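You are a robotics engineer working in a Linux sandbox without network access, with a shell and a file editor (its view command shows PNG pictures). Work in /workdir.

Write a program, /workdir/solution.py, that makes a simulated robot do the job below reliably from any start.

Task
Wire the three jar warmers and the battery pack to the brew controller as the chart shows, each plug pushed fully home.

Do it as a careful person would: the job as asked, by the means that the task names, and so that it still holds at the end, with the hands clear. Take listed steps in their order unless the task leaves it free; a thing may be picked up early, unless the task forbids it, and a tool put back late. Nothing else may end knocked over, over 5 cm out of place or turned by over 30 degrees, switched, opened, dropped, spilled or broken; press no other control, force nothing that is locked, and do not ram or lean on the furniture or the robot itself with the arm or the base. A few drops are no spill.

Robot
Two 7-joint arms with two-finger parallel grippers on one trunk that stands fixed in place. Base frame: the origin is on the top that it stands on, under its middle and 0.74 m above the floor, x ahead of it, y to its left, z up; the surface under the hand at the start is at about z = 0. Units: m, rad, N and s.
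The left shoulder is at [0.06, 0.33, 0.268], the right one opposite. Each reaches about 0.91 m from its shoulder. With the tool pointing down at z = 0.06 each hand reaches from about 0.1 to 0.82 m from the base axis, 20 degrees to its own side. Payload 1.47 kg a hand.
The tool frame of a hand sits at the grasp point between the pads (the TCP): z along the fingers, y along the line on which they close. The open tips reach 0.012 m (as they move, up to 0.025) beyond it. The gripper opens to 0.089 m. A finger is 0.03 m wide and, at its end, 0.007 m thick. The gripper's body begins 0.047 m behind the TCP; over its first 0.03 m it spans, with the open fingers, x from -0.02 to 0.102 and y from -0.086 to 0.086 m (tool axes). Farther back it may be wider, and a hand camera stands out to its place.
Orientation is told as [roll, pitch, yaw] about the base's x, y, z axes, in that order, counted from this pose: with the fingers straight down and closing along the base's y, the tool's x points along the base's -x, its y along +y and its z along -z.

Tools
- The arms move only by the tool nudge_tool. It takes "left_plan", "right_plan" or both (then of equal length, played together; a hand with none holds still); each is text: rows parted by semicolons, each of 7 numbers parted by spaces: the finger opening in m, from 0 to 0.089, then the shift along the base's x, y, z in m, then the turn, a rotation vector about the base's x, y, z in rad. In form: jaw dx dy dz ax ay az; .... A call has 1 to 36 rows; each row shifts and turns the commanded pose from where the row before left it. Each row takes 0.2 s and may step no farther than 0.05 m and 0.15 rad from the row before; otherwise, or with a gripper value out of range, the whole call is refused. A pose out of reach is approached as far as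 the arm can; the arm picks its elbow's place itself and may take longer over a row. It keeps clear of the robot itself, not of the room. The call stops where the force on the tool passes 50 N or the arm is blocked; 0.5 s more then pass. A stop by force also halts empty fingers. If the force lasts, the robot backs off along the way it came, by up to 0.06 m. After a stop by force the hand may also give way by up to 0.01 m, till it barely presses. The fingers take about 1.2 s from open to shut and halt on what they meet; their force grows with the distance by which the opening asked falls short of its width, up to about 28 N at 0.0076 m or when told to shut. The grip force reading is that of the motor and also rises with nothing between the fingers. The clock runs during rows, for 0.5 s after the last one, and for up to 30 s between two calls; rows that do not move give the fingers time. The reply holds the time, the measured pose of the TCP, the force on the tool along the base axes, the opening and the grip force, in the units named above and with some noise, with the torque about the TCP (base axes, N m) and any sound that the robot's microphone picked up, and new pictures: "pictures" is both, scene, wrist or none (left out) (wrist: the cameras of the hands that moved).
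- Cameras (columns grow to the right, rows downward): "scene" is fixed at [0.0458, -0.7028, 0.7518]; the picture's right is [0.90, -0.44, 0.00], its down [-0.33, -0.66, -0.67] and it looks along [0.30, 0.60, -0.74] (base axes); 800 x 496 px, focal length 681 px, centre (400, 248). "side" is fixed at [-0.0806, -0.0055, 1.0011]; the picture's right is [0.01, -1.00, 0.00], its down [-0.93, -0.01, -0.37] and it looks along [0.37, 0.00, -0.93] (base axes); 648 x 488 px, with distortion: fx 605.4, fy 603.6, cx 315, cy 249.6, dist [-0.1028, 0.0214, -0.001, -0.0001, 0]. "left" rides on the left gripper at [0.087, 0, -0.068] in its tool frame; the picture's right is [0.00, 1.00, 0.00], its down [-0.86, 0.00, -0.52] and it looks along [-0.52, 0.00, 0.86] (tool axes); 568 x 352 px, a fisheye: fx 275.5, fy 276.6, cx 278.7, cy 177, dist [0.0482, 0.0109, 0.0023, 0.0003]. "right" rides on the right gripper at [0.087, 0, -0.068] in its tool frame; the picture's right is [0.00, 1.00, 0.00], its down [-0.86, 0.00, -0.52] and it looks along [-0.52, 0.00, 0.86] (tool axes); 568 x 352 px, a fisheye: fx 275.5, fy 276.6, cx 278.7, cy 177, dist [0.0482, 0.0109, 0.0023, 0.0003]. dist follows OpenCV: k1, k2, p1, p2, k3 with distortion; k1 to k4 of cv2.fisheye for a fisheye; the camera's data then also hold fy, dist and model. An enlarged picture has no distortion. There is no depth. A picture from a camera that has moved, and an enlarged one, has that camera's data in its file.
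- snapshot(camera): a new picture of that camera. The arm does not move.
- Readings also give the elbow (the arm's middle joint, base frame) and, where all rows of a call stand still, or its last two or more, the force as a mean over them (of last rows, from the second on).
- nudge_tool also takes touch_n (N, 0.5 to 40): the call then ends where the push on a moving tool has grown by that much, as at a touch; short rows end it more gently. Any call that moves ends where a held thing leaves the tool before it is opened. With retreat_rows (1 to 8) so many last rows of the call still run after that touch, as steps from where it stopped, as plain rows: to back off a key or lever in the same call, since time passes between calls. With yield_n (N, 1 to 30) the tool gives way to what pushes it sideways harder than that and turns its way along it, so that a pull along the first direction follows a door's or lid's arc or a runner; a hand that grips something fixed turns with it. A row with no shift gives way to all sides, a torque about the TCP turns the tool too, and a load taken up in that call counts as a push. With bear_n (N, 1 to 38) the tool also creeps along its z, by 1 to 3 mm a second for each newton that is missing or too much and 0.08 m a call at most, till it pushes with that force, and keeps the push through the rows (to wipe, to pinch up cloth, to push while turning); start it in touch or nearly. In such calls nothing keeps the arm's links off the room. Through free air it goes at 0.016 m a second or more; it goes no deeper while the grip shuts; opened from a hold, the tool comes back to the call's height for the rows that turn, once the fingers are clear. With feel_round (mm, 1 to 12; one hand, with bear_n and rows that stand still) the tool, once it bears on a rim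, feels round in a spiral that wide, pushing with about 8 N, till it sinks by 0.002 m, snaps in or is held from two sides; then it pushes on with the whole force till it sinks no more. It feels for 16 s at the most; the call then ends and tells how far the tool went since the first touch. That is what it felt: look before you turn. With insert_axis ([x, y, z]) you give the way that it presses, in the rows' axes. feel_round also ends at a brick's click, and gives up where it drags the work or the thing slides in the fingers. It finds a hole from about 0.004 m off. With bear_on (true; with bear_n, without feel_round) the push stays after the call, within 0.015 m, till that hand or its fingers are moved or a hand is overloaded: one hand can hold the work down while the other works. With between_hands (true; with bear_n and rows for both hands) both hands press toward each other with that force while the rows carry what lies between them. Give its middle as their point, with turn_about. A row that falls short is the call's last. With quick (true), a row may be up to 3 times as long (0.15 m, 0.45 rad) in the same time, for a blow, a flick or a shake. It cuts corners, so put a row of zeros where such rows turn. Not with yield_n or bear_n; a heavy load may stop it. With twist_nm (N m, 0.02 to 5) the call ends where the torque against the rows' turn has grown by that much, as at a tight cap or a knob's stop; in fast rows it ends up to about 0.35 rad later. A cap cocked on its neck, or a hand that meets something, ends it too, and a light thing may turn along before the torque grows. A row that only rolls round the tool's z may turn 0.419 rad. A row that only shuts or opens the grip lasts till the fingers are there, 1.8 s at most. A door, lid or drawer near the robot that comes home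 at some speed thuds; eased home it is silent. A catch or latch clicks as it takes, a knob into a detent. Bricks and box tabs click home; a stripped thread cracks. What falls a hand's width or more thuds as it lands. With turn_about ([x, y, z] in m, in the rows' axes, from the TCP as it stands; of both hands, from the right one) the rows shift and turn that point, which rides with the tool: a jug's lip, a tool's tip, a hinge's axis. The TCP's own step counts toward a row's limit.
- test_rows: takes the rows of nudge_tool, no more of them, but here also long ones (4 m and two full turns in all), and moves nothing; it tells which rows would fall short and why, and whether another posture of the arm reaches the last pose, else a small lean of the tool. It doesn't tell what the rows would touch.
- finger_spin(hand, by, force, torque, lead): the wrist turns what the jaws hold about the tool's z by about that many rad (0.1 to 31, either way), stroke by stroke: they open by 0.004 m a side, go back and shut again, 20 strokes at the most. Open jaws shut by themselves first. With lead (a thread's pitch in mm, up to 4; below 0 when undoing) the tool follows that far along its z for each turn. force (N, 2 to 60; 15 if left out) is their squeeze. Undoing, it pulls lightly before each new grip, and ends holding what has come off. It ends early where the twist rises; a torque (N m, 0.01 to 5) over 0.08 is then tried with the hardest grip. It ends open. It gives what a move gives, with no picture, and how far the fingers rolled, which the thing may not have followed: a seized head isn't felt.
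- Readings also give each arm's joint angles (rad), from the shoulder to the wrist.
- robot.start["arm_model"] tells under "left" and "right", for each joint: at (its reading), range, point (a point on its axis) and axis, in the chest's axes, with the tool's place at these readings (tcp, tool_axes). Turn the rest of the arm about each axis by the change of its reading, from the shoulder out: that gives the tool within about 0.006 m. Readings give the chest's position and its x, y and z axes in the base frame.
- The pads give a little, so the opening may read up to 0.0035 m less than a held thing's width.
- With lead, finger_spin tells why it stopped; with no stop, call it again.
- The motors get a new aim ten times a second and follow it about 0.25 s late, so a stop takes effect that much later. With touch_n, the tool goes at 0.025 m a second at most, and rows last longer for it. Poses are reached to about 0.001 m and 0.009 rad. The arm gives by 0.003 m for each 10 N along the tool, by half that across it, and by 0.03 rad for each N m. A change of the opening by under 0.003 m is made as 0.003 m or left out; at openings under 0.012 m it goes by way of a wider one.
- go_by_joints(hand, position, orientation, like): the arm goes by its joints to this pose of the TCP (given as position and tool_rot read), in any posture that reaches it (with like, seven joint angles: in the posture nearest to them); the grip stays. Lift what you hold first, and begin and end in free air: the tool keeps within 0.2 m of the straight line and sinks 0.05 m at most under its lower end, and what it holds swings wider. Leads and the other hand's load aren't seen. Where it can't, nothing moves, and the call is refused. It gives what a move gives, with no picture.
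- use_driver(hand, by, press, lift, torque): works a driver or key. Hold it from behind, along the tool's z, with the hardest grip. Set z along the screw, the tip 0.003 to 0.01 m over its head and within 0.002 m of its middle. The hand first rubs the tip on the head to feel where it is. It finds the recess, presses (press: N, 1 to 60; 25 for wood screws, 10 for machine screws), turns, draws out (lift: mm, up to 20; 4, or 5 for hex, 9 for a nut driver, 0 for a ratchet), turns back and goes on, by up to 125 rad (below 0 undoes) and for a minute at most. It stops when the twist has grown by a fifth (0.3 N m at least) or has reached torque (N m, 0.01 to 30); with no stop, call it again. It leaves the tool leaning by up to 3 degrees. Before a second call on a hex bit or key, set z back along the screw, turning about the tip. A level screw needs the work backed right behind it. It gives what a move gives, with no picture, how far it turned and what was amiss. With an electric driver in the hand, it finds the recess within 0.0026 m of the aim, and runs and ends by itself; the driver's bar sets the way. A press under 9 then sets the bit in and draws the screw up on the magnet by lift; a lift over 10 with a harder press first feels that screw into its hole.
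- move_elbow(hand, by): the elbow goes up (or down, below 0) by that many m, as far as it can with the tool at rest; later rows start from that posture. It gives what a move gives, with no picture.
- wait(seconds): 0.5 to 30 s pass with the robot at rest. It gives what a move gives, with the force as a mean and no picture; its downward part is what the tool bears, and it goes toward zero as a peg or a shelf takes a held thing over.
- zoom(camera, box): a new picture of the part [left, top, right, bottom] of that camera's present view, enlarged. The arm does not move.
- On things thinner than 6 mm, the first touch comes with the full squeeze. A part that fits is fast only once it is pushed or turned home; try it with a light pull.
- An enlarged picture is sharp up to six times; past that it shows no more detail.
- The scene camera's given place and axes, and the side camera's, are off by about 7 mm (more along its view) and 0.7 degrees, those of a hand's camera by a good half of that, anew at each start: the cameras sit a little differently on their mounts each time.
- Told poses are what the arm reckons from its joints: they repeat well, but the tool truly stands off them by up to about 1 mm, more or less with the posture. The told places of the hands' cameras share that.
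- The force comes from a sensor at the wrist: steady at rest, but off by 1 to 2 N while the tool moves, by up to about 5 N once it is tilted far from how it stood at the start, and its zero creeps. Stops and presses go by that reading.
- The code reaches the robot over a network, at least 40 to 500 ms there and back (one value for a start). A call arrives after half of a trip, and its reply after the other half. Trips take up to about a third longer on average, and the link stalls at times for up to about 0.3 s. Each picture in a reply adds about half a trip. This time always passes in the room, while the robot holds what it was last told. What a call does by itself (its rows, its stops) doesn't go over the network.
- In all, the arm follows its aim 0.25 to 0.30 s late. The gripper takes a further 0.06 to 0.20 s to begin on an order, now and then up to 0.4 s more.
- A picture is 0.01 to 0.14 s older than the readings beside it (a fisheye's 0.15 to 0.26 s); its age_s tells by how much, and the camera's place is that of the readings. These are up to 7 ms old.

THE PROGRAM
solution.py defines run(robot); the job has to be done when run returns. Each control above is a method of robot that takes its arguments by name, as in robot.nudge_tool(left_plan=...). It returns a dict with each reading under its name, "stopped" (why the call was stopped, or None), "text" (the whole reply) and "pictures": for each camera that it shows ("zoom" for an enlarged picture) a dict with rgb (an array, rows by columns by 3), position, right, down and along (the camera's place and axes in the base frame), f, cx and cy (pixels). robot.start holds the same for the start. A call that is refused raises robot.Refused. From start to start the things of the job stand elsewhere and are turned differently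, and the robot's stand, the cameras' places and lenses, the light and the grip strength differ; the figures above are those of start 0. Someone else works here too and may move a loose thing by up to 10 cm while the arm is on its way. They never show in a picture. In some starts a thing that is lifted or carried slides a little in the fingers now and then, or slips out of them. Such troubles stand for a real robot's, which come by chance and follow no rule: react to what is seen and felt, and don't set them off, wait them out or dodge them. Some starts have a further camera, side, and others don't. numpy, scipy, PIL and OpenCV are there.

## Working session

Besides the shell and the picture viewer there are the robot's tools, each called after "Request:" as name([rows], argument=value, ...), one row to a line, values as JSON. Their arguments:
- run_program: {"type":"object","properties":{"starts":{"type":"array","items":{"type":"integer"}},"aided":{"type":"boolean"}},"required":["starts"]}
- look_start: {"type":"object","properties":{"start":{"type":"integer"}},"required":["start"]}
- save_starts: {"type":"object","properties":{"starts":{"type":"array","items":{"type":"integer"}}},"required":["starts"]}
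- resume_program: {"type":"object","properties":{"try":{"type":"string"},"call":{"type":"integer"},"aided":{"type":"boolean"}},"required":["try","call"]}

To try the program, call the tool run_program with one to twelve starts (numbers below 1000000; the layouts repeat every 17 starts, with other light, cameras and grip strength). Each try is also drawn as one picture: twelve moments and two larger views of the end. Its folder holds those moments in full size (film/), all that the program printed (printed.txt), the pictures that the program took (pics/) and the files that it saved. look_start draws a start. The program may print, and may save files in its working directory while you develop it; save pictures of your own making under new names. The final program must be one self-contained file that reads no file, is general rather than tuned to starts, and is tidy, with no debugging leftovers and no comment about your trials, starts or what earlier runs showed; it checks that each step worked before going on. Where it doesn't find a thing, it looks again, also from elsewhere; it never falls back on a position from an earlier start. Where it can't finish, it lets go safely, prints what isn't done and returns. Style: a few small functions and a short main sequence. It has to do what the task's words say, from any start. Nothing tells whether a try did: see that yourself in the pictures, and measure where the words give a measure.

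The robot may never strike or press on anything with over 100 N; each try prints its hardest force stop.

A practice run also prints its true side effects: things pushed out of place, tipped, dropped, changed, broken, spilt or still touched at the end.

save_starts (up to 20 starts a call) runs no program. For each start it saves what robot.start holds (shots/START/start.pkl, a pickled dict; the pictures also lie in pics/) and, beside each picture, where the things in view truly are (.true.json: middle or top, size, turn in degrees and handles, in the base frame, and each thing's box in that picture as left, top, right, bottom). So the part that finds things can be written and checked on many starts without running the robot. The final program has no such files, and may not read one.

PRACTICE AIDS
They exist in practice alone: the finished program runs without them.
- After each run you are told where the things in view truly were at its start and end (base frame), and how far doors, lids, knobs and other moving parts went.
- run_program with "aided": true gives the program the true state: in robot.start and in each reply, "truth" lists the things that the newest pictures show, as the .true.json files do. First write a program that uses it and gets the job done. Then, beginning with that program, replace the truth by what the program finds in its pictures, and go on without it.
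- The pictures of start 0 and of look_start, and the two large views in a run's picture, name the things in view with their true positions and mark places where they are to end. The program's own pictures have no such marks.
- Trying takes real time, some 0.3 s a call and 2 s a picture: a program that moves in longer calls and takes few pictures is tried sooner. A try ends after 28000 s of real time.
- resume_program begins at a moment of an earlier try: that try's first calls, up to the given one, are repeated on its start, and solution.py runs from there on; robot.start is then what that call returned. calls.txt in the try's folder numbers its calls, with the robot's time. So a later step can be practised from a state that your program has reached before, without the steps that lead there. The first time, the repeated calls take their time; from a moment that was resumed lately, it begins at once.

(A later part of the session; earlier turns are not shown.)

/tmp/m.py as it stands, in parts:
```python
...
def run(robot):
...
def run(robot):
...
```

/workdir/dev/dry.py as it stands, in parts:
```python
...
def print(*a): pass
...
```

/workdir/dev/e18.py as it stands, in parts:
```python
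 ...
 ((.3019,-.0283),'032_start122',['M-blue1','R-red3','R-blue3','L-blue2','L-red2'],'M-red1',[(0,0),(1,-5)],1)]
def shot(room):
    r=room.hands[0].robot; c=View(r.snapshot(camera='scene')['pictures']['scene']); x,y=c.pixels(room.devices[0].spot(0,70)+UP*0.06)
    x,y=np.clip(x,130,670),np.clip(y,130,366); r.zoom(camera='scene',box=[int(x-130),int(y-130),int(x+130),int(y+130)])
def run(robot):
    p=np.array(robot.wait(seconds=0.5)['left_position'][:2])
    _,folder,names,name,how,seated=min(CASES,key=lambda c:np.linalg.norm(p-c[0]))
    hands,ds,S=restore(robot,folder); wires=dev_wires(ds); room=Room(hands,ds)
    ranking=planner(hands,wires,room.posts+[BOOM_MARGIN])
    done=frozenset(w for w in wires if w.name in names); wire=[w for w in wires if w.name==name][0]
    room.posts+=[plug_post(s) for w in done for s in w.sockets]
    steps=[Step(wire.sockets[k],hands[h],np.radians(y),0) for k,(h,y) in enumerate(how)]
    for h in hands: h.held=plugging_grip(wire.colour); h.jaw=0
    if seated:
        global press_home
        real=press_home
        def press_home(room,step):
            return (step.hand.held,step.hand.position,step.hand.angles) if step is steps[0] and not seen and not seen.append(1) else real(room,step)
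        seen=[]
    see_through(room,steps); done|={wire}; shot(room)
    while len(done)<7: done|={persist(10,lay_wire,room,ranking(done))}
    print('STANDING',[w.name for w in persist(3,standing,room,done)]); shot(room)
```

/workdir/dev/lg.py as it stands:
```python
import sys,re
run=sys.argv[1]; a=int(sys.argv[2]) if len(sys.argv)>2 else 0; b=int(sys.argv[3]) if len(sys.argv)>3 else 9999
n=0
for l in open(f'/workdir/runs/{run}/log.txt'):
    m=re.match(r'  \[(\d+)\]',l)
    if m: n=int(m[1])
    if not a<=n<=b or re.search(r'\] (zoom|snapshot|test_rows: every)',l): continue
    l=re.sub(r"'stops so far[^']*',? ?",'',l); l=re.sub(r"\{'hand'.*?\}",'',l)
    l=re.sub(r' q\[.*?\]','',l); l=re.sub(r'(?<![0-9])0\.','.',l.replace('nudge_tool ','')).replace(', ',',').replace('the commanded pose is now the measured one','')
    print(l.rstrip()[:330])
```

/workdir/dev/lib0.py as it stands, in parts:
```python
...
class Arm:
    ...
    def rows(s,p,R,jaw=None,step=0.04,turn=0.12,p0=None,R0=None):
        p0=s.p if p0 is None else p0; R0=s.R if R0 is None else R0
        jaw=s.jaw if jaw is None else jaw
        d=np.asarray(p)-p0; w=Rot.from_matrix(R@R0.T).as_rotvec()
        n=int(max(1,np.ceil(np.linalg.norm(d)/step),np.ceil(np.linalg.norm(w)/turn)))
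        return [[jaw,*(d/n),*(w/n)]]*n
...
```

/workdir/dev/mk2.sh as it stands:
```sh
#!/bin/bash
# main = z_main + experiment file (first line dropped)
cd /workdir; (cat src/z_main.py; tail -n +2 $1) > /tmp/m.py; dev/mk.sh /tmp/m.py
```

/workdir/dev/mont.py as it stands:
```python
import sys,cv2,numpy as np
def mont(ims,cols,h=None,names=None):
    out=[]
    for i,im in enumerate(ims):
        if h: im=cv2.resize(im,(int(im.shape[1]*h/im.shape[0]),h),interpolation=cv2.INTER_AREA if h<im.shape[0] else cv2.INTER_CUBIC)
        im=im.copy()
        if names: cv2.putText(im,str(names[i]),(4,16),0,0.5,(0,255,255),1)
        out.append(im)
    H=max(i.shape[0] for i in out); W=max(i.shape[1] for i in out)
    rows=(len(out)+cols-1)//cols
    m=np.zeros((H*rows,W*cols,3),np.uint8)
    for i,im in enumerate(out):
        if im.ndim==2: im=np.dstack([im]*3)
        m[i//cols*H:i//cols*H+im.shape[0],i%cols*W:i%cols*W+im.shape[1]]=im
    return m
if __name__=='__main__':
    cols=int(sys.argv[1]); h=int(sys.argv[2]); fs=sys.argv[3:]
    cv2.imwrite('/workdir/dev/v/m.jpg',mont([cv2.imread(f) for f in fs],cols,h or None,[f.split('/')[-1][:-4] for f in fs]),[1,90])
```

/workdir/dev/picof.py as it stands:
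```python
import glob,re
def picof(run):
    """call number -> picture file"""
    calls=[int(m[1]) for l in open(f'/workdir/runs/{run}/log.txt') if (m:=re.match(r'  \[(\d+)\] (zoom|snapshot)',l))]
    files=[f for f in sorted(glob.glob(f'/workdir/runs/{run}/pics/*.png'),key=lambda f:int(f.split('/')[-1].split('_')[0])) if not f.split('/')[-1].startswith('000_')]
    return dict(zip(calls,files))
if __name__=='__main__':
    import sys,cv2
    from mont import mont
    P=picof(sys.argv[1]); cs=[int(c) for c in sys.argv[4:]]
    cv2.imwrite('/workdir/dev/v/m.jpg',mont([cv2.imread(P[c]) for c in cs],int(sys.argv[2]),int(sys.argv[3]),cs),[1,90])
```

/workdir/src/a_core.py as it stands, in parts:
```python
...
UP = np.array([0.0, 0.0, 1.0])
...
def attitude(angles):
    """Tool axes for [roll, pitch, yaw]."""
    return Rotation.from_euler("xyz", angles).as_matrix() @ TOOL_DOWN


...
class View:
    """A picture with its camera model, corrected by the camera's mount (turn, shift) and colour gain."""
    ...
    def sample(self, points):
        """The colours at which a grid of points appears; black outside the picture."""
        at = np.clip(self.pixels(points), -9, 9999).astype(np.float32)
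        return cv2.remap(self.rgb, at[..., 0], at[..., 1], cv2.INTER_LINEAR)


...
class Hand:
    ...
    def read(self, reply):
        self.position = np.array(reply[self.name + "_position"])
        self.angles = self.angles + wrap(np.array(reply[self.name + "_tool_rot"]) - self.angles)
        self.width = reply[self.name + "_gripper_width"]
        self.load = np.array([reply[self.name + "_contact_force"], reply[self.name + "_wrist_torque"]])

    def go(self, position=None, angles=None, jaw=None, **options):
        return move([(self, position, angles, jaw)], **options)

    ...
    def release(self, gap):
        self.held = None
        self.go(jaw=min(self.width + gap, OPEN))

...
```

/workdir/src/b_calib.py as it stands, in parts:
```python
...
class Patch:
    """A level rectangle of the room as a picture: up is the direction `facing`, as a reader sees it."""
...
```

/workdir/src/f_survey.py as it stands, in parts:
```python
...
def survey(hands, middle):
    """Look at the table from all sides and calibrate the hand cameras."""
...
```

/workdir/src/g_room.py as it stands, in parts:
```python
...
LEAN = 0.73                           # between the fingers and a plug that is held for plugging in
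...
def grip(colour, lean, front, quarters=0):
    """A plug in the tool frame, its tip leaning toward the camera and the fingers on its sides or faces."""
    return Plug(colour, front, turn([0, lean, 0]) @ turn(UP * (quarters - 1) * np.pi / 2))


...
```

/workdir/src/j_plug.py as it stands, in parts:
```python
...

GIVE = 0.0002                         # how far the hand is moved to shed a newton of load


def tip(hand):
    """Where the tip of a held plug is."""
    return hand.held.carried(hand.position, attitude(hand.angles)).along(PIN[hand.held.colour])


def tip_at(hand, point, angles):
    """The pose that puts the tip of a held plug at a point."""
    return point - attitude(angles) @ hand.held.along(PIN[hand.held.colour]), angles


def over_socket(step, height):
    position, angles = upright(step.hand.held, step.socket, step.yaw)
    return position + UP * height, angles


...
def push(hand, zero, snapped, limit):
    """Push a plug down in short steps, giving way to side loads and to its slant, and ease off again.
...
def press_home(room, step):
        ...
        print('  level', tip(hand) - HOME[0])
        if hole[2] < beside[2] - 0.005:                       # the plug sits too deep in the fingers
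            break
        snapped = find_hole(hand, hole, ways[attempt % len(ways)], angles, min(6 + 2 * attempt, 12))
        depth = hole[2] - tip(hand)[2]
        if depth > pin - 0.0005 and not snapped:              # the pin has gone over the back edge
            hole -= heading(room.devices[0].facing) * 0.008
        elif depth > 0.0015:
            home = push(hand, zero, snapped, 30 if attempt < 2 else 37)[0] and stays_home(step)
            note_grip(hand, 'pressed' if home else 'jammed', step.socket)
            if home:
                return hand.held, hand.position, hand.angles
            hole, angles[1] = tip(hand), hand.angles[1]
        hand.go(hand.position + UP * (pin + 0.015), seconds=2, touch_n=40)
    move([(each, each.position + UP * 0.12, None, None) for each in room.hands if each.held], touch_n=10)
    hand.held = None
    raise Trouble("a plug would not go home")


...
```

```bash
cd /workdir && grep -n "def push" -A28 old/src_ctx9a/j_plug.py; python dev/pl.py 033 OK; cat > dev/t24.py <<'E'
import sys,re,glob
import numpy as np
def nums(s): return [float(x) for x in re.findall(r'-?\d+\.\d*(?:e[-+]?\d+)?',s)]
PIN=dict(red=9,blue=14,white=9); rows=[]
for d in sorted(glob.glob('/workdir/runs/032*')):
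    for l in open(d+'/log.txt'):
        if l.startswith('GRIP hover'): m=l.split(); col=m[3]; call=m[5]; P=[]; E=None
        elif l.startswith('  level'): lev=nums(l)[2]*1000
        elif l.startswith('  pushed'): v=nums(l); P.append((v[2]*1000,v[5],'True' in l))
        elif l.startswith('  eased'): E=nums(l)
        elif l.startswith(('GRIP pressed','GRIP jammed')) and P and P[-1][2] and E:
            rows.append((d[-3:],call,col,'pressed' in l,round(lev-P[-1][0]-PIN[col],1),round(lev-E[2]*1000-PIN[col],1),round(E[2]*1000-P[-1][0],1),round(P[-1][1])))
for col in PIN:
    R=[r for r in rows if r[2]==col and r[3]]
    print(col,len(R),'eased depth',np.sort([r[5] for r in R])); print('   spring',np.sort([r[6] for r in R]))
print([r for r in rows if r[3] and (r[5]<-0.3 or r[6]>0.4)])
for r in rows:
    if not r[3]: print(r)
E
python dev/t24.py
```

```text
15:def push(hand, zero, snapped, limit):
16-    """Push a plug down in short steps, giving way to side loads and to its slant.
17-
18-    True if it snapped in and does not spring back, as it would with a cord caught under it."""
19-    for _ in range(18):
20-        force, torque = hand.load - zero
21-        slant = (torque - np.cross(tip(hand) - hand.position, force)) @ attitude(hand.angles)[:, 1]
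22-        print('  pushed', tip(hand) - HOME[0], force, slant, hand.angles[1], snapped)
23-        swing = np.clip(0.2 * (slant - np.clip(slant, -0.07, 0.07)), -0.025, 0.025)
24-        swing *= not snapped and abs(hand.angles[1] + swing + LEAN) < 0.17
25-        missing = (22 if snapped else limit) - force[2]
26-        if missing < 0 and abs(swing) < 0.008:
27-            break
28-        shift = force * [0.00027, 0.00027, 0] - UP * min(0.0008 * (missing > 0) + missing * 0.0002, 0.0025)
29-        snapped |= "snap" in hand.go(*tip_at(hand, tip(hand) + shift, hand.angles + [0, swing, 0]), seconds=0.4)["text"]
30-    deepest = hand.position[2]
31-    for _ in range(3):
32-        hand.go(hand.position + (hand.load - zero)[0] * [0.00025, 0.00025, 0.00028], touch_n=40)
33-    print('  eased', tip(hand) - HOME[0], (hand.load - zero)[0], (hand.position[2] - deepest) * 1000)
34-    return snapped and hand.position[2] - deepest < 0.00045
35-
36-
37-HOME = [0]
38-
39-
40-def ways_in(room, step):
41-    """Places on the device in front of a socket from which a plug can slide up to it, under the cords that hang there."""
42-    position, angles = over_socket(step, PIN[step.hand.held.colour])
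43-    posts = [post for post in room.posts if np.linalg.norm(post[:2] - step.socket[:2]) > 0.001]
== 3_start120 4 ok
8 l r ([-1.0,-.2,1.5],(96.0,0)) L(-26,-1)-.7 T-5.5 -5.5/-0 -5.8/8 -7.0/10 -7.8/17 -8.3/22 -8.6/31s E3.12 -11.2/0s -11.3/12s -11.6/16s -11.8/18s -11.9/24s E.71 OK ([2.5,-.2,5.7],(94.0,2))
41 r r ([.1,.0,.5],(.0,0)) L(-27,0).6 T.3 F(.1,-.9,-4.3)x -4.3/7 -4.4/14 -4.6/19 -8.8/15s -8.8/22s -8.8/21sm-.12 -8.9/24s E4.55 -11.8/0s -11.8/4s -11.8/12s -11.8/16sm.09 -11.9/20sm.16 -11.8/22sm.20 E.03 OK ([2.5,.7,4.1],(1.0,1))
168 l w None L(-27,0).5 T-2.0 F(.2,.1,-4.0)x -4.0/7 -4.1/13 -4.1/16 -8.0/12s -8.5/19s -8.5/20s -8.4/22s -8.4/21s -8.5/24s E4.46 -12.4/0s -12.4/7s -12.4/10s -12.4/17s -12.5/19s -12.5/22sm.17 -12.5/22sm.15 E.11 OK None
208 r w None L(-26,0)-.2 T.1 F(-2.5,1.0,-4.3) -4.6/0 -4.6/6 -5.1/14 -6.6/14 -7.5/21sm.12 -7.5/22sm.09 E2.95 -7.6/0s -7.7/7s -7.9/12s -8.0/19sm.11 -8.2/25sm.14 E.61 OK None
red 69 eased depth [-1.  -0.9 -0.6 -0.1  0.   0.1  0.1  0.1  0.1  0.1  0.2  0.2  0.2  0.2
  0.2  0.3  0.3  0.3  0.3  0.3  0.4  0.4  0.4  0.4  0.4  0.4  0.4  0.4
  0.4  0.4  0.4  0.5  0.5  0.5  0.5  0.5  0.5  0.5  0.5  0.5  0.5  0.5
  0.5  0.5  0.5  0.5  0.5  0.5  0.6  0.6  0.6  0.6  0.6  0.6  0.6  0.6
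  0.7  0.7  0.7  0.7  0.7  0.7  0.8  0.9  0.9  1.1  1.2  1.8  2. ]
   spring [-0.1 -0.1 -0.1 -0.1 -0.1 -0.1 -0.1 -0.1 -0.1 -0.1  0.   0.   0.   0.
  0.   0.   0.   0.   0.   0.   0.   0.   0.   0.   0.   0.   0.   0.
  0.   0.   0.   0.   0.   0.   0.   0.   0.1  0.1  0.1  0.1  0.1  0.1
  0.1  0.1  0.1  0.1  0.1  0.1  0.1  0.1  0.1  0.1  0.1  0.1  0.1  0.1
  0.1  0.1  0.1  0.1  0.1  0.1  0.1  0.1  0.2  0.2  0.2  0.2  0.2]
blue 72 eased depth [-0.6 -0.5 -0.5 -0.4 -0.4 -0.4 -0.3 -0.3 -0.3 -0.3 -0.3 -0.3 -0.3 -0.3
 -0.3 -0.3 -0.3 -0.2 -0.2 -0.2 -0.2 -0.2 -0.2 -0.2 -0.2 -0.2 -0.2 -0.2
 -0.2 -0.2 -0.2 -0.1 -0.1 -0.1 -0.1 -0.1 -0.1 -0.1 -0.1 -0.1 -0.1 -0.1
 -0.1 -0.1 -0.1 -0.1  0.   0.  -0.   0.   0.   0.   0.   0.   0.   0.
  0.   0.   0.   0.   0.1  0.1  0.1  0.1  0.2  0.2  0.2  0.3  0.3  0.5
  1.8  2.2]
   spring [-0.1 -0.1 -0.1 -0.1 -0.1 -0.1 -0.1  0.   0.   0.   0.   0.   0.   0.
  0.   0.   0.   0.   0.   0.   0.   0.   0.   0.   0.   0.   0.   0.
  0.   0.   0.   0.   0.   0.   0.   0.   0.   0.   0.   0.   0.   0.
  0.   0.   0.   0.   0.   0.   0.   0.1  0.1  0.1  0.1  0.1  0.1  0.1
  0.1  0.1  0.1  0.1  0.1  0.1  0.1  0.1  0.1  0.1  0.1  0.1  0.1  0.1
  0.1  0.2]
white 22 eased depth [-0.8 -0.3 -0.3 -0.3 -0.3 -0.2 -0.2 -0.2 -0.2 -0.2 -0.1 -0.1 -0.1 -0.1
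  0.   0.   0.1  0.1  0.2  0.2  0.2  0.3]
   spring [-0.1 -0.1  0.   0.   0.   0.   0.   0.   0.   0.   0.   0.   0.1  0.1
  0.1  0.1  0.1  0.1  0.1  0.1  0.1  0.2]
[('116', '506', 'blue', True, -0.3, -0.4, 0.1, 23), ('118', '419', 'blue', True, -0.3, -0.4, 0.1, 23), ('118', '526', 'blue', True, -0.4, -0.6, 0.2, 23), ('119', '312', 'red', True, -1.0, -1.0, 0.0, 22), ('120', '422', 'blue', True, -0.4, -0.4, 0.0, 24), ('121', '322', 'red', True, -0.8, -0.9, 0.1, 22), ('121', '429', 'blue', True, -0.4, -0.5, 0.1, 25), ('124', '415', 'blue', True, -0.5, -0.5, 0.0, 24), ('124', '747', 'red', True, -0.4, -0.6, 0.2, 26), ('126', '955', 'white', True, -0.7, -0.8, 0.1, 25)]
('117', '214', 'blue', False, 0.1, -1.8, 1.9, 28)
('117', '232', 'blue', False, 0.1, -2.2, 2.3, 27)
('117', '251', 'blue', False, -0.1, -1.0, 0.9, 28)
('120', '612', 'red', False, 0.2, -1.2, 1.4, 22)
('120', '630', 'red', False, -0.4, -2.1, 1.7, 22)
('120', '648', 'red', False, -0.1, -1.8, 1.7, 23)
('120', '665', 'red', False, -0.2, -1.6, 1.4, 22)
('120', '683', 'red', False, 0.2, -0.9, 1.1, 24)
('120', '702', 'red', False, 1.1, -0.4, 1.5, 23)
('120', '763', 'red', False, -0.0, -1.1, 1.1, 23)
('120', '781', 'red', False, 1.9, 1.5, 0.4, 25)
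('120', '853', 'red', False, -0.5, -0.9, 0.4, 29)
('120', '896', 'red', False, -0.5, -1.2, 0.7, 28)
('120', '915', 'red', False, -0.8, -2.0, 1.2, 29)
('120', '934', 'red', False, -0.9, -1.5, 0.6, 22)
('120', '952', 'red', False, -0.8, -2.0, 1.2, 22)
('120', '970', 'red', False, -0.3, -1.3, 1.0, 34)
('120', '1038', 'red', False, 0.1, -0.9, 1.0, 23)
('120', '1080', 'red', False, 0.1, -0.8, 0.9, 26)
('120', '1099', 'red', False, -0.1, -0.6, 0.5, 23)
('120', '1118', 'red', False, 0.1, -1.1, 1.2, 22)
('120', '1136', 'red', False, -0.7, -1.3, 0.6, 39)
('121', '781', 'white', False, -1.2, -1.3, 0.1, 25)
('124', '620', 'red', False, -1.0, -1.9, 0.9, 27)
('124', '681', 'red', False, -0.2, -0.9, 0.7, 23)
('125', '769', 'white', False, -1.4, -1.8, 0.4, 23)
```

```bash
cd /workdir && python - <<'E'
p='/workdir/src/j_plug.py'; s=open(p).read()
a=s.index('def push(hand'); b=s.index('def press_home')
s=s[:a]+'''def push(hand, zero, limit, snapped=False):
    """Push a plug down in short steps, giving way to side loads and to its slant; returns whether it has snapped in."""
    for _ in range(18):
        force, torque = hand.load - zero
        slant = (torque - np.cross(tip(hand) - hand.position, force)) @ attitude(hand.angles)[:, 1]
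        print('  pushed', tip(hand) - HOME[0], force, slant, hand.angles[1], snapped)
        swing = np.clip(0.2 * (slant - np.clip(slant, -0.07, 0.07)), -0.025, 0.025)
        swing *= not snapped and abs(hand.angles[1] + swing + LEAN) < 0.17
        missing = (FIRM if snapped else limit) - force[2]
        if missing < 0 and abs(swing) < 0.008:
            break
        shift = force * [GIVE, GIVE, 0] - UP * min(0.0008 * (missing > 0) + missing * GIVE, 0.0025)
        snapped |= "snap" in hand.go(*tip_at(hand, tip(hand) + shift, hand.angles + [0, swing, 0]), seconds=0.4)["text"]
    return snapped


def ease(hand, zero):
    """Take the load off a plug without pulling at it."""
    for _ in range(8):
        load = (hand.load - zero)[0] - UP
        if np.linalg.norm(load) > 3:
            hand.go(hand.position + load * GIVE * 0.75, touch_n=40)


HOME = [0]


def stays_home(step, zero):
    """Whether a plug stays down when it is let go. With a cord caught under it, it springs up and gives way anew."""
    hand, held, height = step.hand, step.hand.held, over_socket(step, 0.002)[0][2]
    ease(hand, zero)
    for _ in range(3):
        hand.release(0.006)
        hand.go(np.append(hand.position[:2], height), seconds=0.6)
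        zero = hand.load
        hand.grip(held)
        start = tip(hand)[2]
        push(hand, zero, FIRM, snapped=True)
        travel = start - tip(hand)[2]
        ease(hand, zero)
        print('  eased', tip(hand) - HOME[0], (hand.load - zero)[0], travel * 1000)
        if travel < 0.0004:
            return True
    return False


'''+s[b:]
s=s.replace("home = push(hand, zero, snapped, 30 if attempt < 2 else 37)[0] and stays_home(step)","home = push(hand, zero, 30 if attempt < 2 else 37, snapped) and stays_home(step, zero)")
s=s.replace("""            hole, angles[1] = tip(hand), hand.angles[1]
""","""            ease(hand, zero)
            hole, angles[1] = tip(hand), hand.angles[1]
""")
s=s.replace("""shed a newton of load
""","""shed a newton of load
FIRM = 25                             # the push that seats a plug once it has snapped in
""")
open(p,'w').write(s)
p='/workdir/dev/e18.py'; s=open(p).read()
s=s.replace("    while len(done)<7","    if SHORT: return\n    while len(done)<7").replace("def shot(room):","SHORT=1\ndef shot(room):")
open(p,'w').write(s)
E
dev/mk2.sh dev/e18.py; python dev/lg.py 033_start120 75 249 | grep -v "^  \[" | grep -v pushed | cut -c1-200; grep -c "fell short" runs/033_start120/log.txt
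```

```text
1497 solution.py
PICK right white [ .397  -.2899  .0305] [ .      .45   -1.6195] .339 .062 False [ .2627 -.1002 -.0006]
WIRE power [('left',0,0),('right',-180,0)] picker right call 92
CATCH left white call 104 fit .80 front [.3217 .009  .2347] way [ .0531  .0459 -.9975] truth None
ANGLES [ .0521 -.7892  .1263]
GRIP caught left white call 108 width .0173 truth None
CATCH right white call 126 fit .90 front [ .3704 -.0126  .2515] way [ .3221 -.0576 -.945 ] truth None
ANGLES [ .3397 -.9811 -1.0385]
GRIP caught right white call 131 width .0173 truth None
CATCH left white call 149 fit .90 front [.3646 .0172 .2517] way [ .4887  .0361 -.8717] truth None
ANGLES [-.7055 -.7725  1.812 ]
CATCH left white call 160 fit .81 front [ .3571 -.0273  .2487] way [ .2665 -.3811 -.8853] truth None
ANGLES [-.6656 -.7743  .7548]
GRIP caught left white call 164 width .0167 truth None
GRIP hover left white call 168 width .0173 truth None ('front-socket',[.5,.4,21.3])
  level [-.0271  .0001  .0005]
  touched [-.0002 -.0001 -.002 ]
  felt [ .0002  .0001 -.004 ] [-.006 -.731  .009] False
  eased [ .0001  .0002 -.0084] [ 2.4 -3.5 10.3] 4.455267289289934
  eased [-.0014  .0005 -.0125] [ 2.3 -3.1  8. ] .10850641450353693
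GRIP pressed left white call 197 width .0173 truth None ('front-socket',[-1.5,.5,-3.5])
GRIP hover right white call 208 width .0173 truth None ('front-socket',[-.1,-.2,21.1])
  level [-.0264  .0002 -.0002]
  touched [.0007 .0007 .0001]
  felt [-.0025  .001  -.0043] [ .024  -.731  -3.1522] True
  eased [-.0023  .001  -.0075] [1.6 .1 5.7] 2.946870979165718
  eased [-.002   .0004 -.0083] [ 2.2 -.9  5.4] .6072724447059724
GRIP pressed right white call 232 width .0173 truth None ('front-socket',[-2.1,.4,.7])
SEEN red [ .4157 -.0275  .0267] [np.float64(1.0),np.float64(1.0),np.float64(1.0),np.float64(1.0)]
SEEN red [.319  .0547 .0308] [np.float64(1.0),np.float64(1.0),np.float64(1.0),np.float64(1.0)]
SEEN red [.4156 .0918 .027 ] [np.float64(1.0),np.float64(1.0),np.float64(1.0),np.float64(1.0)]
SEEN red [.319  .0226 .0307] [np.float64(1.0),np.float64(1.0),np.float64(1.0),np.float64(1.0)]
SEEN red [ .4159 -.1459  .0269] [np.float64(1.0),np.float64(1.0),np.float64(1.0),np.float64(1.0)]
SEEN red [ .3191 -.0095  .0306] [np.float64(1.0),np.float64(1.0),np.float64(1.0),np.float64(1.0)]
SEEN blue [ .416  -.1901  .0269] [np.float64(1.0),np.float64(1.0),np.float64(1.0),np.float64(1.0)]
SEEN blue [ .3197 -.1115  .0303] [np.float64(1.0),np.float64(1.0),np.float64(1.0),np.float64(1.0)]
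SEEN white [ .3198 -.1518  .0302] [np.float64(.3),np.float64(1.0),np.float64(1.0),np.float64(1.0)]
SEEN white [ .3088 -.2893  .0319] [np.float64(1.0),np.float64(1.0),np.float64(.0),np.float64(1.0)]
SEEN blue [ .4158 -.0718  .0266] [np.float64(1.0),np.float64(1.0),np.float64(.0),np.float64(.9)]
SEEN blue [ .3192 -.0478  .0307] [np.float64(1.0),np.float64(1.0),np.float64(1.0),np.float64(1.0)]
SEEN blue [.4156 .0472 .0268] [np.float64(1.0),np.float64(1.0),np.float64(1.0),np.float64(1.0)]
SEEN blue [ .3194 -.0798  .0305] [np.float64(1.0),np.float64(1.0),np.float64(1.0),np.float64(1.0)]
STANDING ['M-red1','L-red2','R-red3','R-blue3','power','M-blue1','L-blue2']
1
```

Request:
resume_program(try="032_start120", call=609, aided=true)

```text
start 120: the program ran to its end; ended at 1702 s after 314 calls; force stops 2, the hardest at 62 N; side effects: none; picture: runs/034_start120/film.png
truly, at the start (base frame, m): red lead middle [0.239, 0.213, 0.003]; red plug middle [0.183, 0.136, 0.007], turned 162.0 degrees; red plug middle [0.218, 0.113, 0.007], turned 156.0 degrees; red lead middle [0.42, -0.379, 0.004]; red plug middle [0.428, -0.278, 0.007], turned 165.0 degrees; red plug middle [0.468, -0.293, 0.007], turned 166.0 degrees; red lead middle [0.439, 0.266, 0.003]; red plug middle [0.418, 0.169, 0.007], turned -180.0 degrees; red plug middle [0.458, 0.169, 0.007], turned 180.0 degrees; blue lead middle [0.536, -0.393, 0.003]; blue plug middle [0.511, -0.297, 0.007], turned 179.0 degrees; blue plug middle [0.552, -0.29, 0.007], turned -179.0 degrees; blue lead middle [0.275, 0.259, 0.004]; blue plug middle [0.259, 0.158, 0.007], turned -177.0 degrees; blue plug middle [0.3, 0.161, 0.007], turned -178.0 degrees; blue lead middle [0.502, 0.328, 0.003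]
truly, at the end (base frame, m): red lead middle [0.366, -0.093, 0.111]; red plug middle [0.319, -0.01, 0.046], turned 0.0 degrees; red plug middle [0.415, -0.146, 0.042], turned 91.0 degrees; red lead middle [0.393, 0.051, 0.058]; red plug middle [0.32, 0.055, 0.046], turned 3.0 degrees; red plug middle [0.415, -0.028, 0.042], turned -95.0 degrees; red lead middle [0.35, 0.088, 0.12]; red plug middle [0.414, 0.089, 0.044], turned 95.0 degrees; red plug middle [0.319, 0.022, 0.046], turned 0.0 degrees; blue lead middle [0.393, -0.047, 0.105]; blue plug middle [0.415, 0.046, 0.04], turned -90.0 degrees; blue plug middle [0.319, -0.08, 0.044], turned 1.0 degrees; blue lead middle [0.394, -0.05, 0.127]; blue plug middle [0.319, -0.048, 0.044], turned -1.0 degrees; blue plug middle [0.415, -0.072, 0.04], turned 92.0 degrees; blue lead middle [0.388, -0.112, 0.105]
```

```bash
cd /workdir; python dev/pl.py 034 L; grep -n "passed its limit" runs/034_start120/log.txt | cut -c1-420
```

```text
== 4_start120 2 ok
8 l r ([-1.5,-.7,1.4],(95.0,0)) L(-27,-0)-.5 T-.9 F(.4,-1.3,-8.4) -8.4/4s -8.4/14s -8.6/20s -8.7/23sm.12 -8.7/26sm.11 -6.4/0s -6.4/7s -6.9/18s -6.8/18s -7.1/25s E.76 -5.6/0s -5.7/12s -5.9/16s -6.4/20s -6.6/23s -6.8/28s E1.15 -6.1/0s -6.1/14s -6.4/17s -6.9/25s -6.8/26s E.66 JAM ([.5,-.5,.2],(95.0,3))
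79 l r ([.9,-.1,.1],(94.0,2)) L(-26,-1)1.8 T-4.2 -4.2/1 -4.2/6 -5.1/10 -5.9/17 -6.4/23 -6.5/28 -6.5/31 JAM ([1.1,-.1,.6],(95.0,4))
105 l r ([.8,-.3,.5],(95.0,3)) L(-26,-1)1.3 T2.9 F(-.8,-1.6,-5.8) -5.8/2 -5.7/10 -6.4/17 -7.8/17s -8.2/22s -8.2/28s -7.0/1s -7.0/8s -7.7/12s -8.8/18s -8.8/23s -8.9/29sm-.11 E1.86 -6.7/0s -6.7/8s -7.0/16s -7.2/21s -7.4/27s E.72 -6.4/0s -6.4/7s -6.8/15s -7.1/24s -7.0/23s -7.2/28s E.88 JAM ([4.0,.6,.8],(96.0,3))
173 l r ([4.0,.5,.9],(95.0,3)) L(-27,-0)1.1 T-4.9 -4.9/-3 -5.0/7 -5.7/11 -6.4/15 -6.8/20 -7.2/27m-.10 -7.2/33 -7.1/38m-.10 JAM ([3.5,.5,.3],(96.0,5))
196 l r ([4.4,.4,.4],(95.0,6)) L(-27,-1).6 T-.5 F(-4.1,-2.0,-6.6)x -6.5/9 -6.7/17 -7.2/24 -7.4/32m-.15 -7.7/4s -7.7/12s -7.7/21sm-.15 -7.8/18s -8.0/28sm.10 -6.1/0s -6.1/8s -6.3/13s -6.8/20sm-.10 -7.0/23sm-.13 -7.1/24s -7.0/2s -7.0/11s -7.1/17s -7.5/28s E1.38 -6.3/1s -6.2/8s -6.5/16sm-.12 -6.6/24sm-.21 -6.6/26sm-.22 E.34 OK ([7.5,.9,.6],(96.0,4))
266 r r ([.3,.3,.6],(.0,1)) L(-27,0).7 T-2.0 -2.0/-1 -1.9/4 -2.6/8 -3.6/13 -4.1/16 -4.8/19 -9.0/14s -9.0/18s -9.0/25sm.19 -6.6/0s -6.5/7sm.11 -6.6/12sm.12 -6.6/16sm.18 -6.7/23sm.22 -6.7/25sm.22 -6.7/23sm.19 -6.7/27sm.26 E.15 OK ([.6,.5,-.9],(.0,0))
301:  [210] t=1566.5 nudge_tool L p[0.3942, 0.0881, 0.0592] r[-0.003, -0.838, 0.085] f[-2.9, 0.4, 3.9] m[0.06, 0.02, 0.0] w0.0131/27.6 q[-0.91, -0.64, 1.71, 2.58, -1.77, 0.08, -0.31]  ['heard: snap', 'stopped in row 2 (left hand): the force on the tool passed its limit at 54 N (the readings are from after the stop); the commanded pose is now the measured one']
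331:  [229] t=1585.3 nudge_tool L p[0.3928, 0.0879, 0.0599] r[-0.012, -0.838, 0.098] f[-1.7, 0.1, 2.9] m[0.01, 0.0, -0.02] w0.0131/28.3 q[-0.9, -0.64, 1.71, 2.59, -1.76, 0.08, -0.32]  ['stopped in row 2 (left hand): the force on the tool passed its limit at 62 N (the readings are from after the stop); the commanded pose is now the measured one']
```

```bash
cd /workdir/dev && cat pics.py | head -20; ls ../runs/034_start120/pics | tail -30 | tr '\n' ' '; grep "^GRIP" ../runs/034_start120/log.txt | cut -c1-40; python pics.py 4 380 034_start120:8 034_start120:79 034_start120:105 034_start120:173 034_start120:196 034_start120:314
```

```text
# python dev/pics.py cols height RUN:call ...
import sys,re,glob,cv2,numpy as np
cols,H=int(sys.argv[1]),int(sys.argv[2]); ims=[]
for a in sys.argv[3:]:
    run,n=a.split(':'); d=f'/workdir/runs/{run}'
    calls=[int(m[1]) for l in open(d+'/log.txt') if (m:=re.match(r'  \[(\d+)\] (zoom|snapshot)',l))]
    files=sorted((f for f in glob.glob(d+'/pics/*') if f.endswith(('.png','.jpg')) and not f.split('/')[-1].startswith('000')),key=lambda f:int(f.split('/')[-1].split('_')[0]))
    k=max(i for i,c in enumerate(calls) if c<=int(n)); im=cv2.imread(files[k]); im=cv2.resize(im,(im.shape[1]*H//im.shape[0],H),interpolation=cv2.INTER_AREA)
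    cv2.putText(im,f'{run[-2:]}:{calls[k]}',(4,18),0,0.6,(0,255,255),2); ims.append(im)
rows=[np.hstack(ims[i:i+cols]) for i in range(0,len(ims),cols)]; W=max(r.shape[1] for r in rows)
cv2.imwrite('/workdir/dev/v/m.jpg',np.vstack([np.pad(r,((0,0),(0,W-r.shape[1]),(0,0))) for r in rows]))
672_right.json 672_right.png 676_zoom.json 676_zoom.png 741_zoom.json 741_zoom.png 748_zoom.json 748_zoom.png 763_zoom.json 763_zoom.png 774_zoom.json 774_zoom.png 840_zoom.json 840_zoom.png 843_zoom.json 843_zoom.png 857_zoom.json 857_zoom.png 867_zoom.json 867_zoom.png 927_zoom.json 927_zoom.png 938_zoom.json 938_zoom.png 978_zoom.json 978_zoom.png 986_scene.json 986_scene.png 987_zoom.json 987_zoom.png GRIP hover left red call 8 width 0.0131 
GRIP jammed left red call 72 width 0.012
GRIP hover left red call 79 width 0.0127
GRIP jammed left red call 94 width 0.013
GRIP hover left red call 105 width 0.013
GRIP jammed left red call 170 width 0.01
GRIP hover left red call 173 width 0.012
GRIP jammed left red call 186 width 0.01
GRIP hover left red call 196 width 0.013
GRIP pressed left red call 255 width 0.0
GRIP hover right red call 266 width 0.01
GRIP pressed right red call 305 width 0.
```

View /workdir/dev/v/m.jpg

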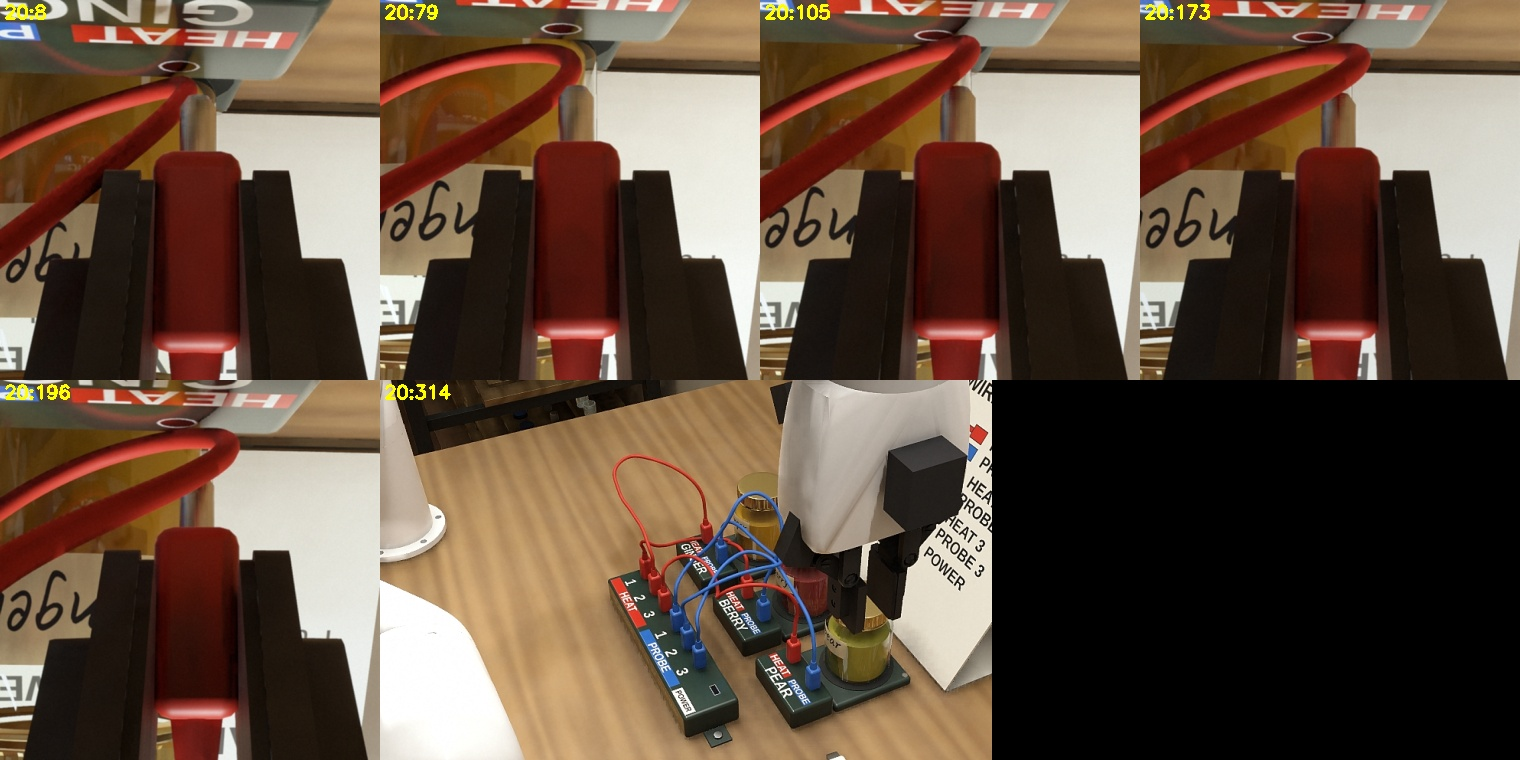

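```bash
cd /workdir/dev && cat > t25.py <<'E'
import sys,re,glob,subprocess
args=[]
for d in sorted(glob.glob('/workdir/runs/032*')):
    seq=[];want=False
    for l in open(d+'/log.txt'):
        if l.startswith('WIRE'):
            m=re.match(r"WIRE (\w+) lead (\d?).*?\('(\w)\w+', (-?\d+).*?\('(\w)\w+', (-?\d+)",l); seq.append(f'{m[1][0]}{m[2]}{m[3].upper()}'); want=l.startswith('WIRE red lead 2') and not any(a.startswith(d[-12:]) for a in args)
        elif l.startswith('GRIP hover') and want: args.append(f'{d[-12:]}:{l.split()[5]}'); want=False
    print(d[-3:],' '.join(seq))
subprocess.run(['python','pics.py','6','250']+args)
E
python t25.py; cat top.py
```

```text
116 r1R pL b1L r3L b3L b2R r2L
117 r1L b1L r3L b3L b2R r2R pL
118 r1R b1L r3L b3L b2R r2L pL
119 r1R b1L r3L b3L b2R r2L pL
120 r1R b1L r3L b3L b2R r2L pL
121 r1L b1L r3L b3L b2R r2R pL
122 b1L r3L b3L b2R r2R r1L
123 b1L r3R b3L b2R r2L r1L pL
124 r1R b1L r3L b3L b2R r2L pL
125 r1R b1L r3L b3L b2R r2L pL
126 b1L r3R b2R r2L r1L b3L pL
127 r1L b1L r3R b3L b2R r2L pL
# python dev/top.py RUN:call ...   top-down maps from the find_lead looks before that call
import sys,re,json,pickle
from off import *
from picof import picof
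ims=[]
for a in sys.argv[1:]:
    run,n=a.split(':'); P=picof(run); S=pickle.load(open(f'/workdir/runs/{run}/survey.pkl','rb'))
    picks=[int(m[1]) for l in open(f'/workdir/runs/{run}/log.txt') if (m:=re.match(r'WIRE.* call (\d+)',l)) and int(m[1])<=int(n)]
    cs=[c for c in P if c<picks[-1]][-3:-1]
    for k,c in enumerate(cs):
        d=json.load(open(P[c][:-4]+'.json')); d['rgb']=cv2.imread(P[c])[...,::-1]
        v=View(d,S['mounts'][k],S['gains'][k]); o=S['devices'][0][0]
        p=Patch(o+[0.07,-0.02,0],0,0.2,0.4,0.000625); im=np.uint8(np.clip(v.sample(p.points),0,255))[...,::-1].copy()
        cv2.putText(im,f'{run[-2:]}:{c}',(4,18),0,0.6,(0,255,255),2); ims.append(im)
cv2.imwrite('/workdir/dev/v/m.jpg',np.vstack([np.hstack(ims[i:i+2]) for i in range(0,len(ims),2)]))
```

View /workdir/dev/v/m.jpg

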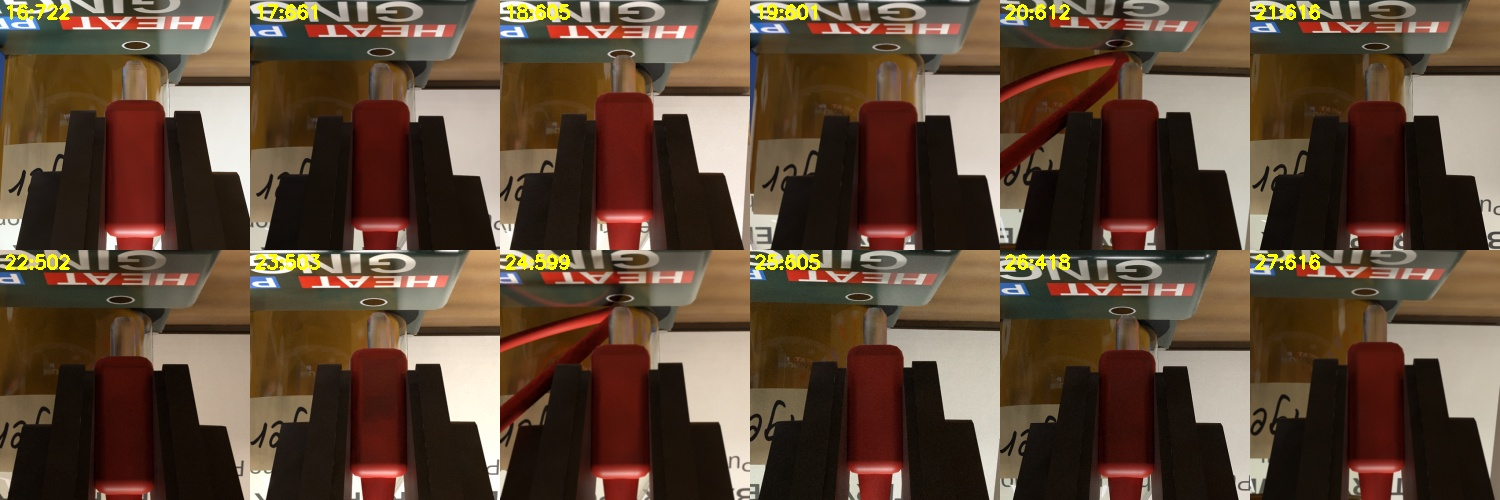

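```bash
cd /workdir/dev && cat > t26.py <<'E'
import sys,re,json,pickle
from off import *
from picof import picof
rows=[]
for run in sys.argv[2:]:
    P=picof(run); S=pickle.load(open(f'/workdir/runs/{run}/survey.pkl','rb'))
    W=[(int(m[3]),m[1][0]+m[2]) for l in open(f'/workdir/runs/{run}/log.txt') if (m:=re.match(r'WIRE (\w+) lead (\d?).* call (\d+)',l))]
    row=[]
    for j in map(int,sys.argv[1].split(',')):
        j=min(j,len(W)-1); c=[c for c in P if c<W[j][0]][-3]
        d=json.load(open(P[c][:-4]+'.json')); d['rgb']=cv2.imread(P[c])[...,::-1]
        v=View(d,S['mounts'][0],S['gains'][0]); o=S['devices'][0][0]
        p=Patch(o+[0.075,0.0,0.0],0,0.19,0.36,0.001); im=np.uint8(np.clip(v.sample(p.points)*1.2,0,255))[...,::-1].copy()
        cv2.putText(im,f'{run[-3:]} after {W[j-1][1]}',(4,14),0,0.5,(0,255,255),1); row.append(im)
    rows.append(np.hstack(row))
cv2.imwrite('/workdir/dev/v/m.jpg',np.vstack(rows))
E
python t26.py 1,2,4,5 032_start120 032_start124 032_start118 032_start119 032_start125 032_start117 032_start121 032_start127
```

```text
(no output)
```

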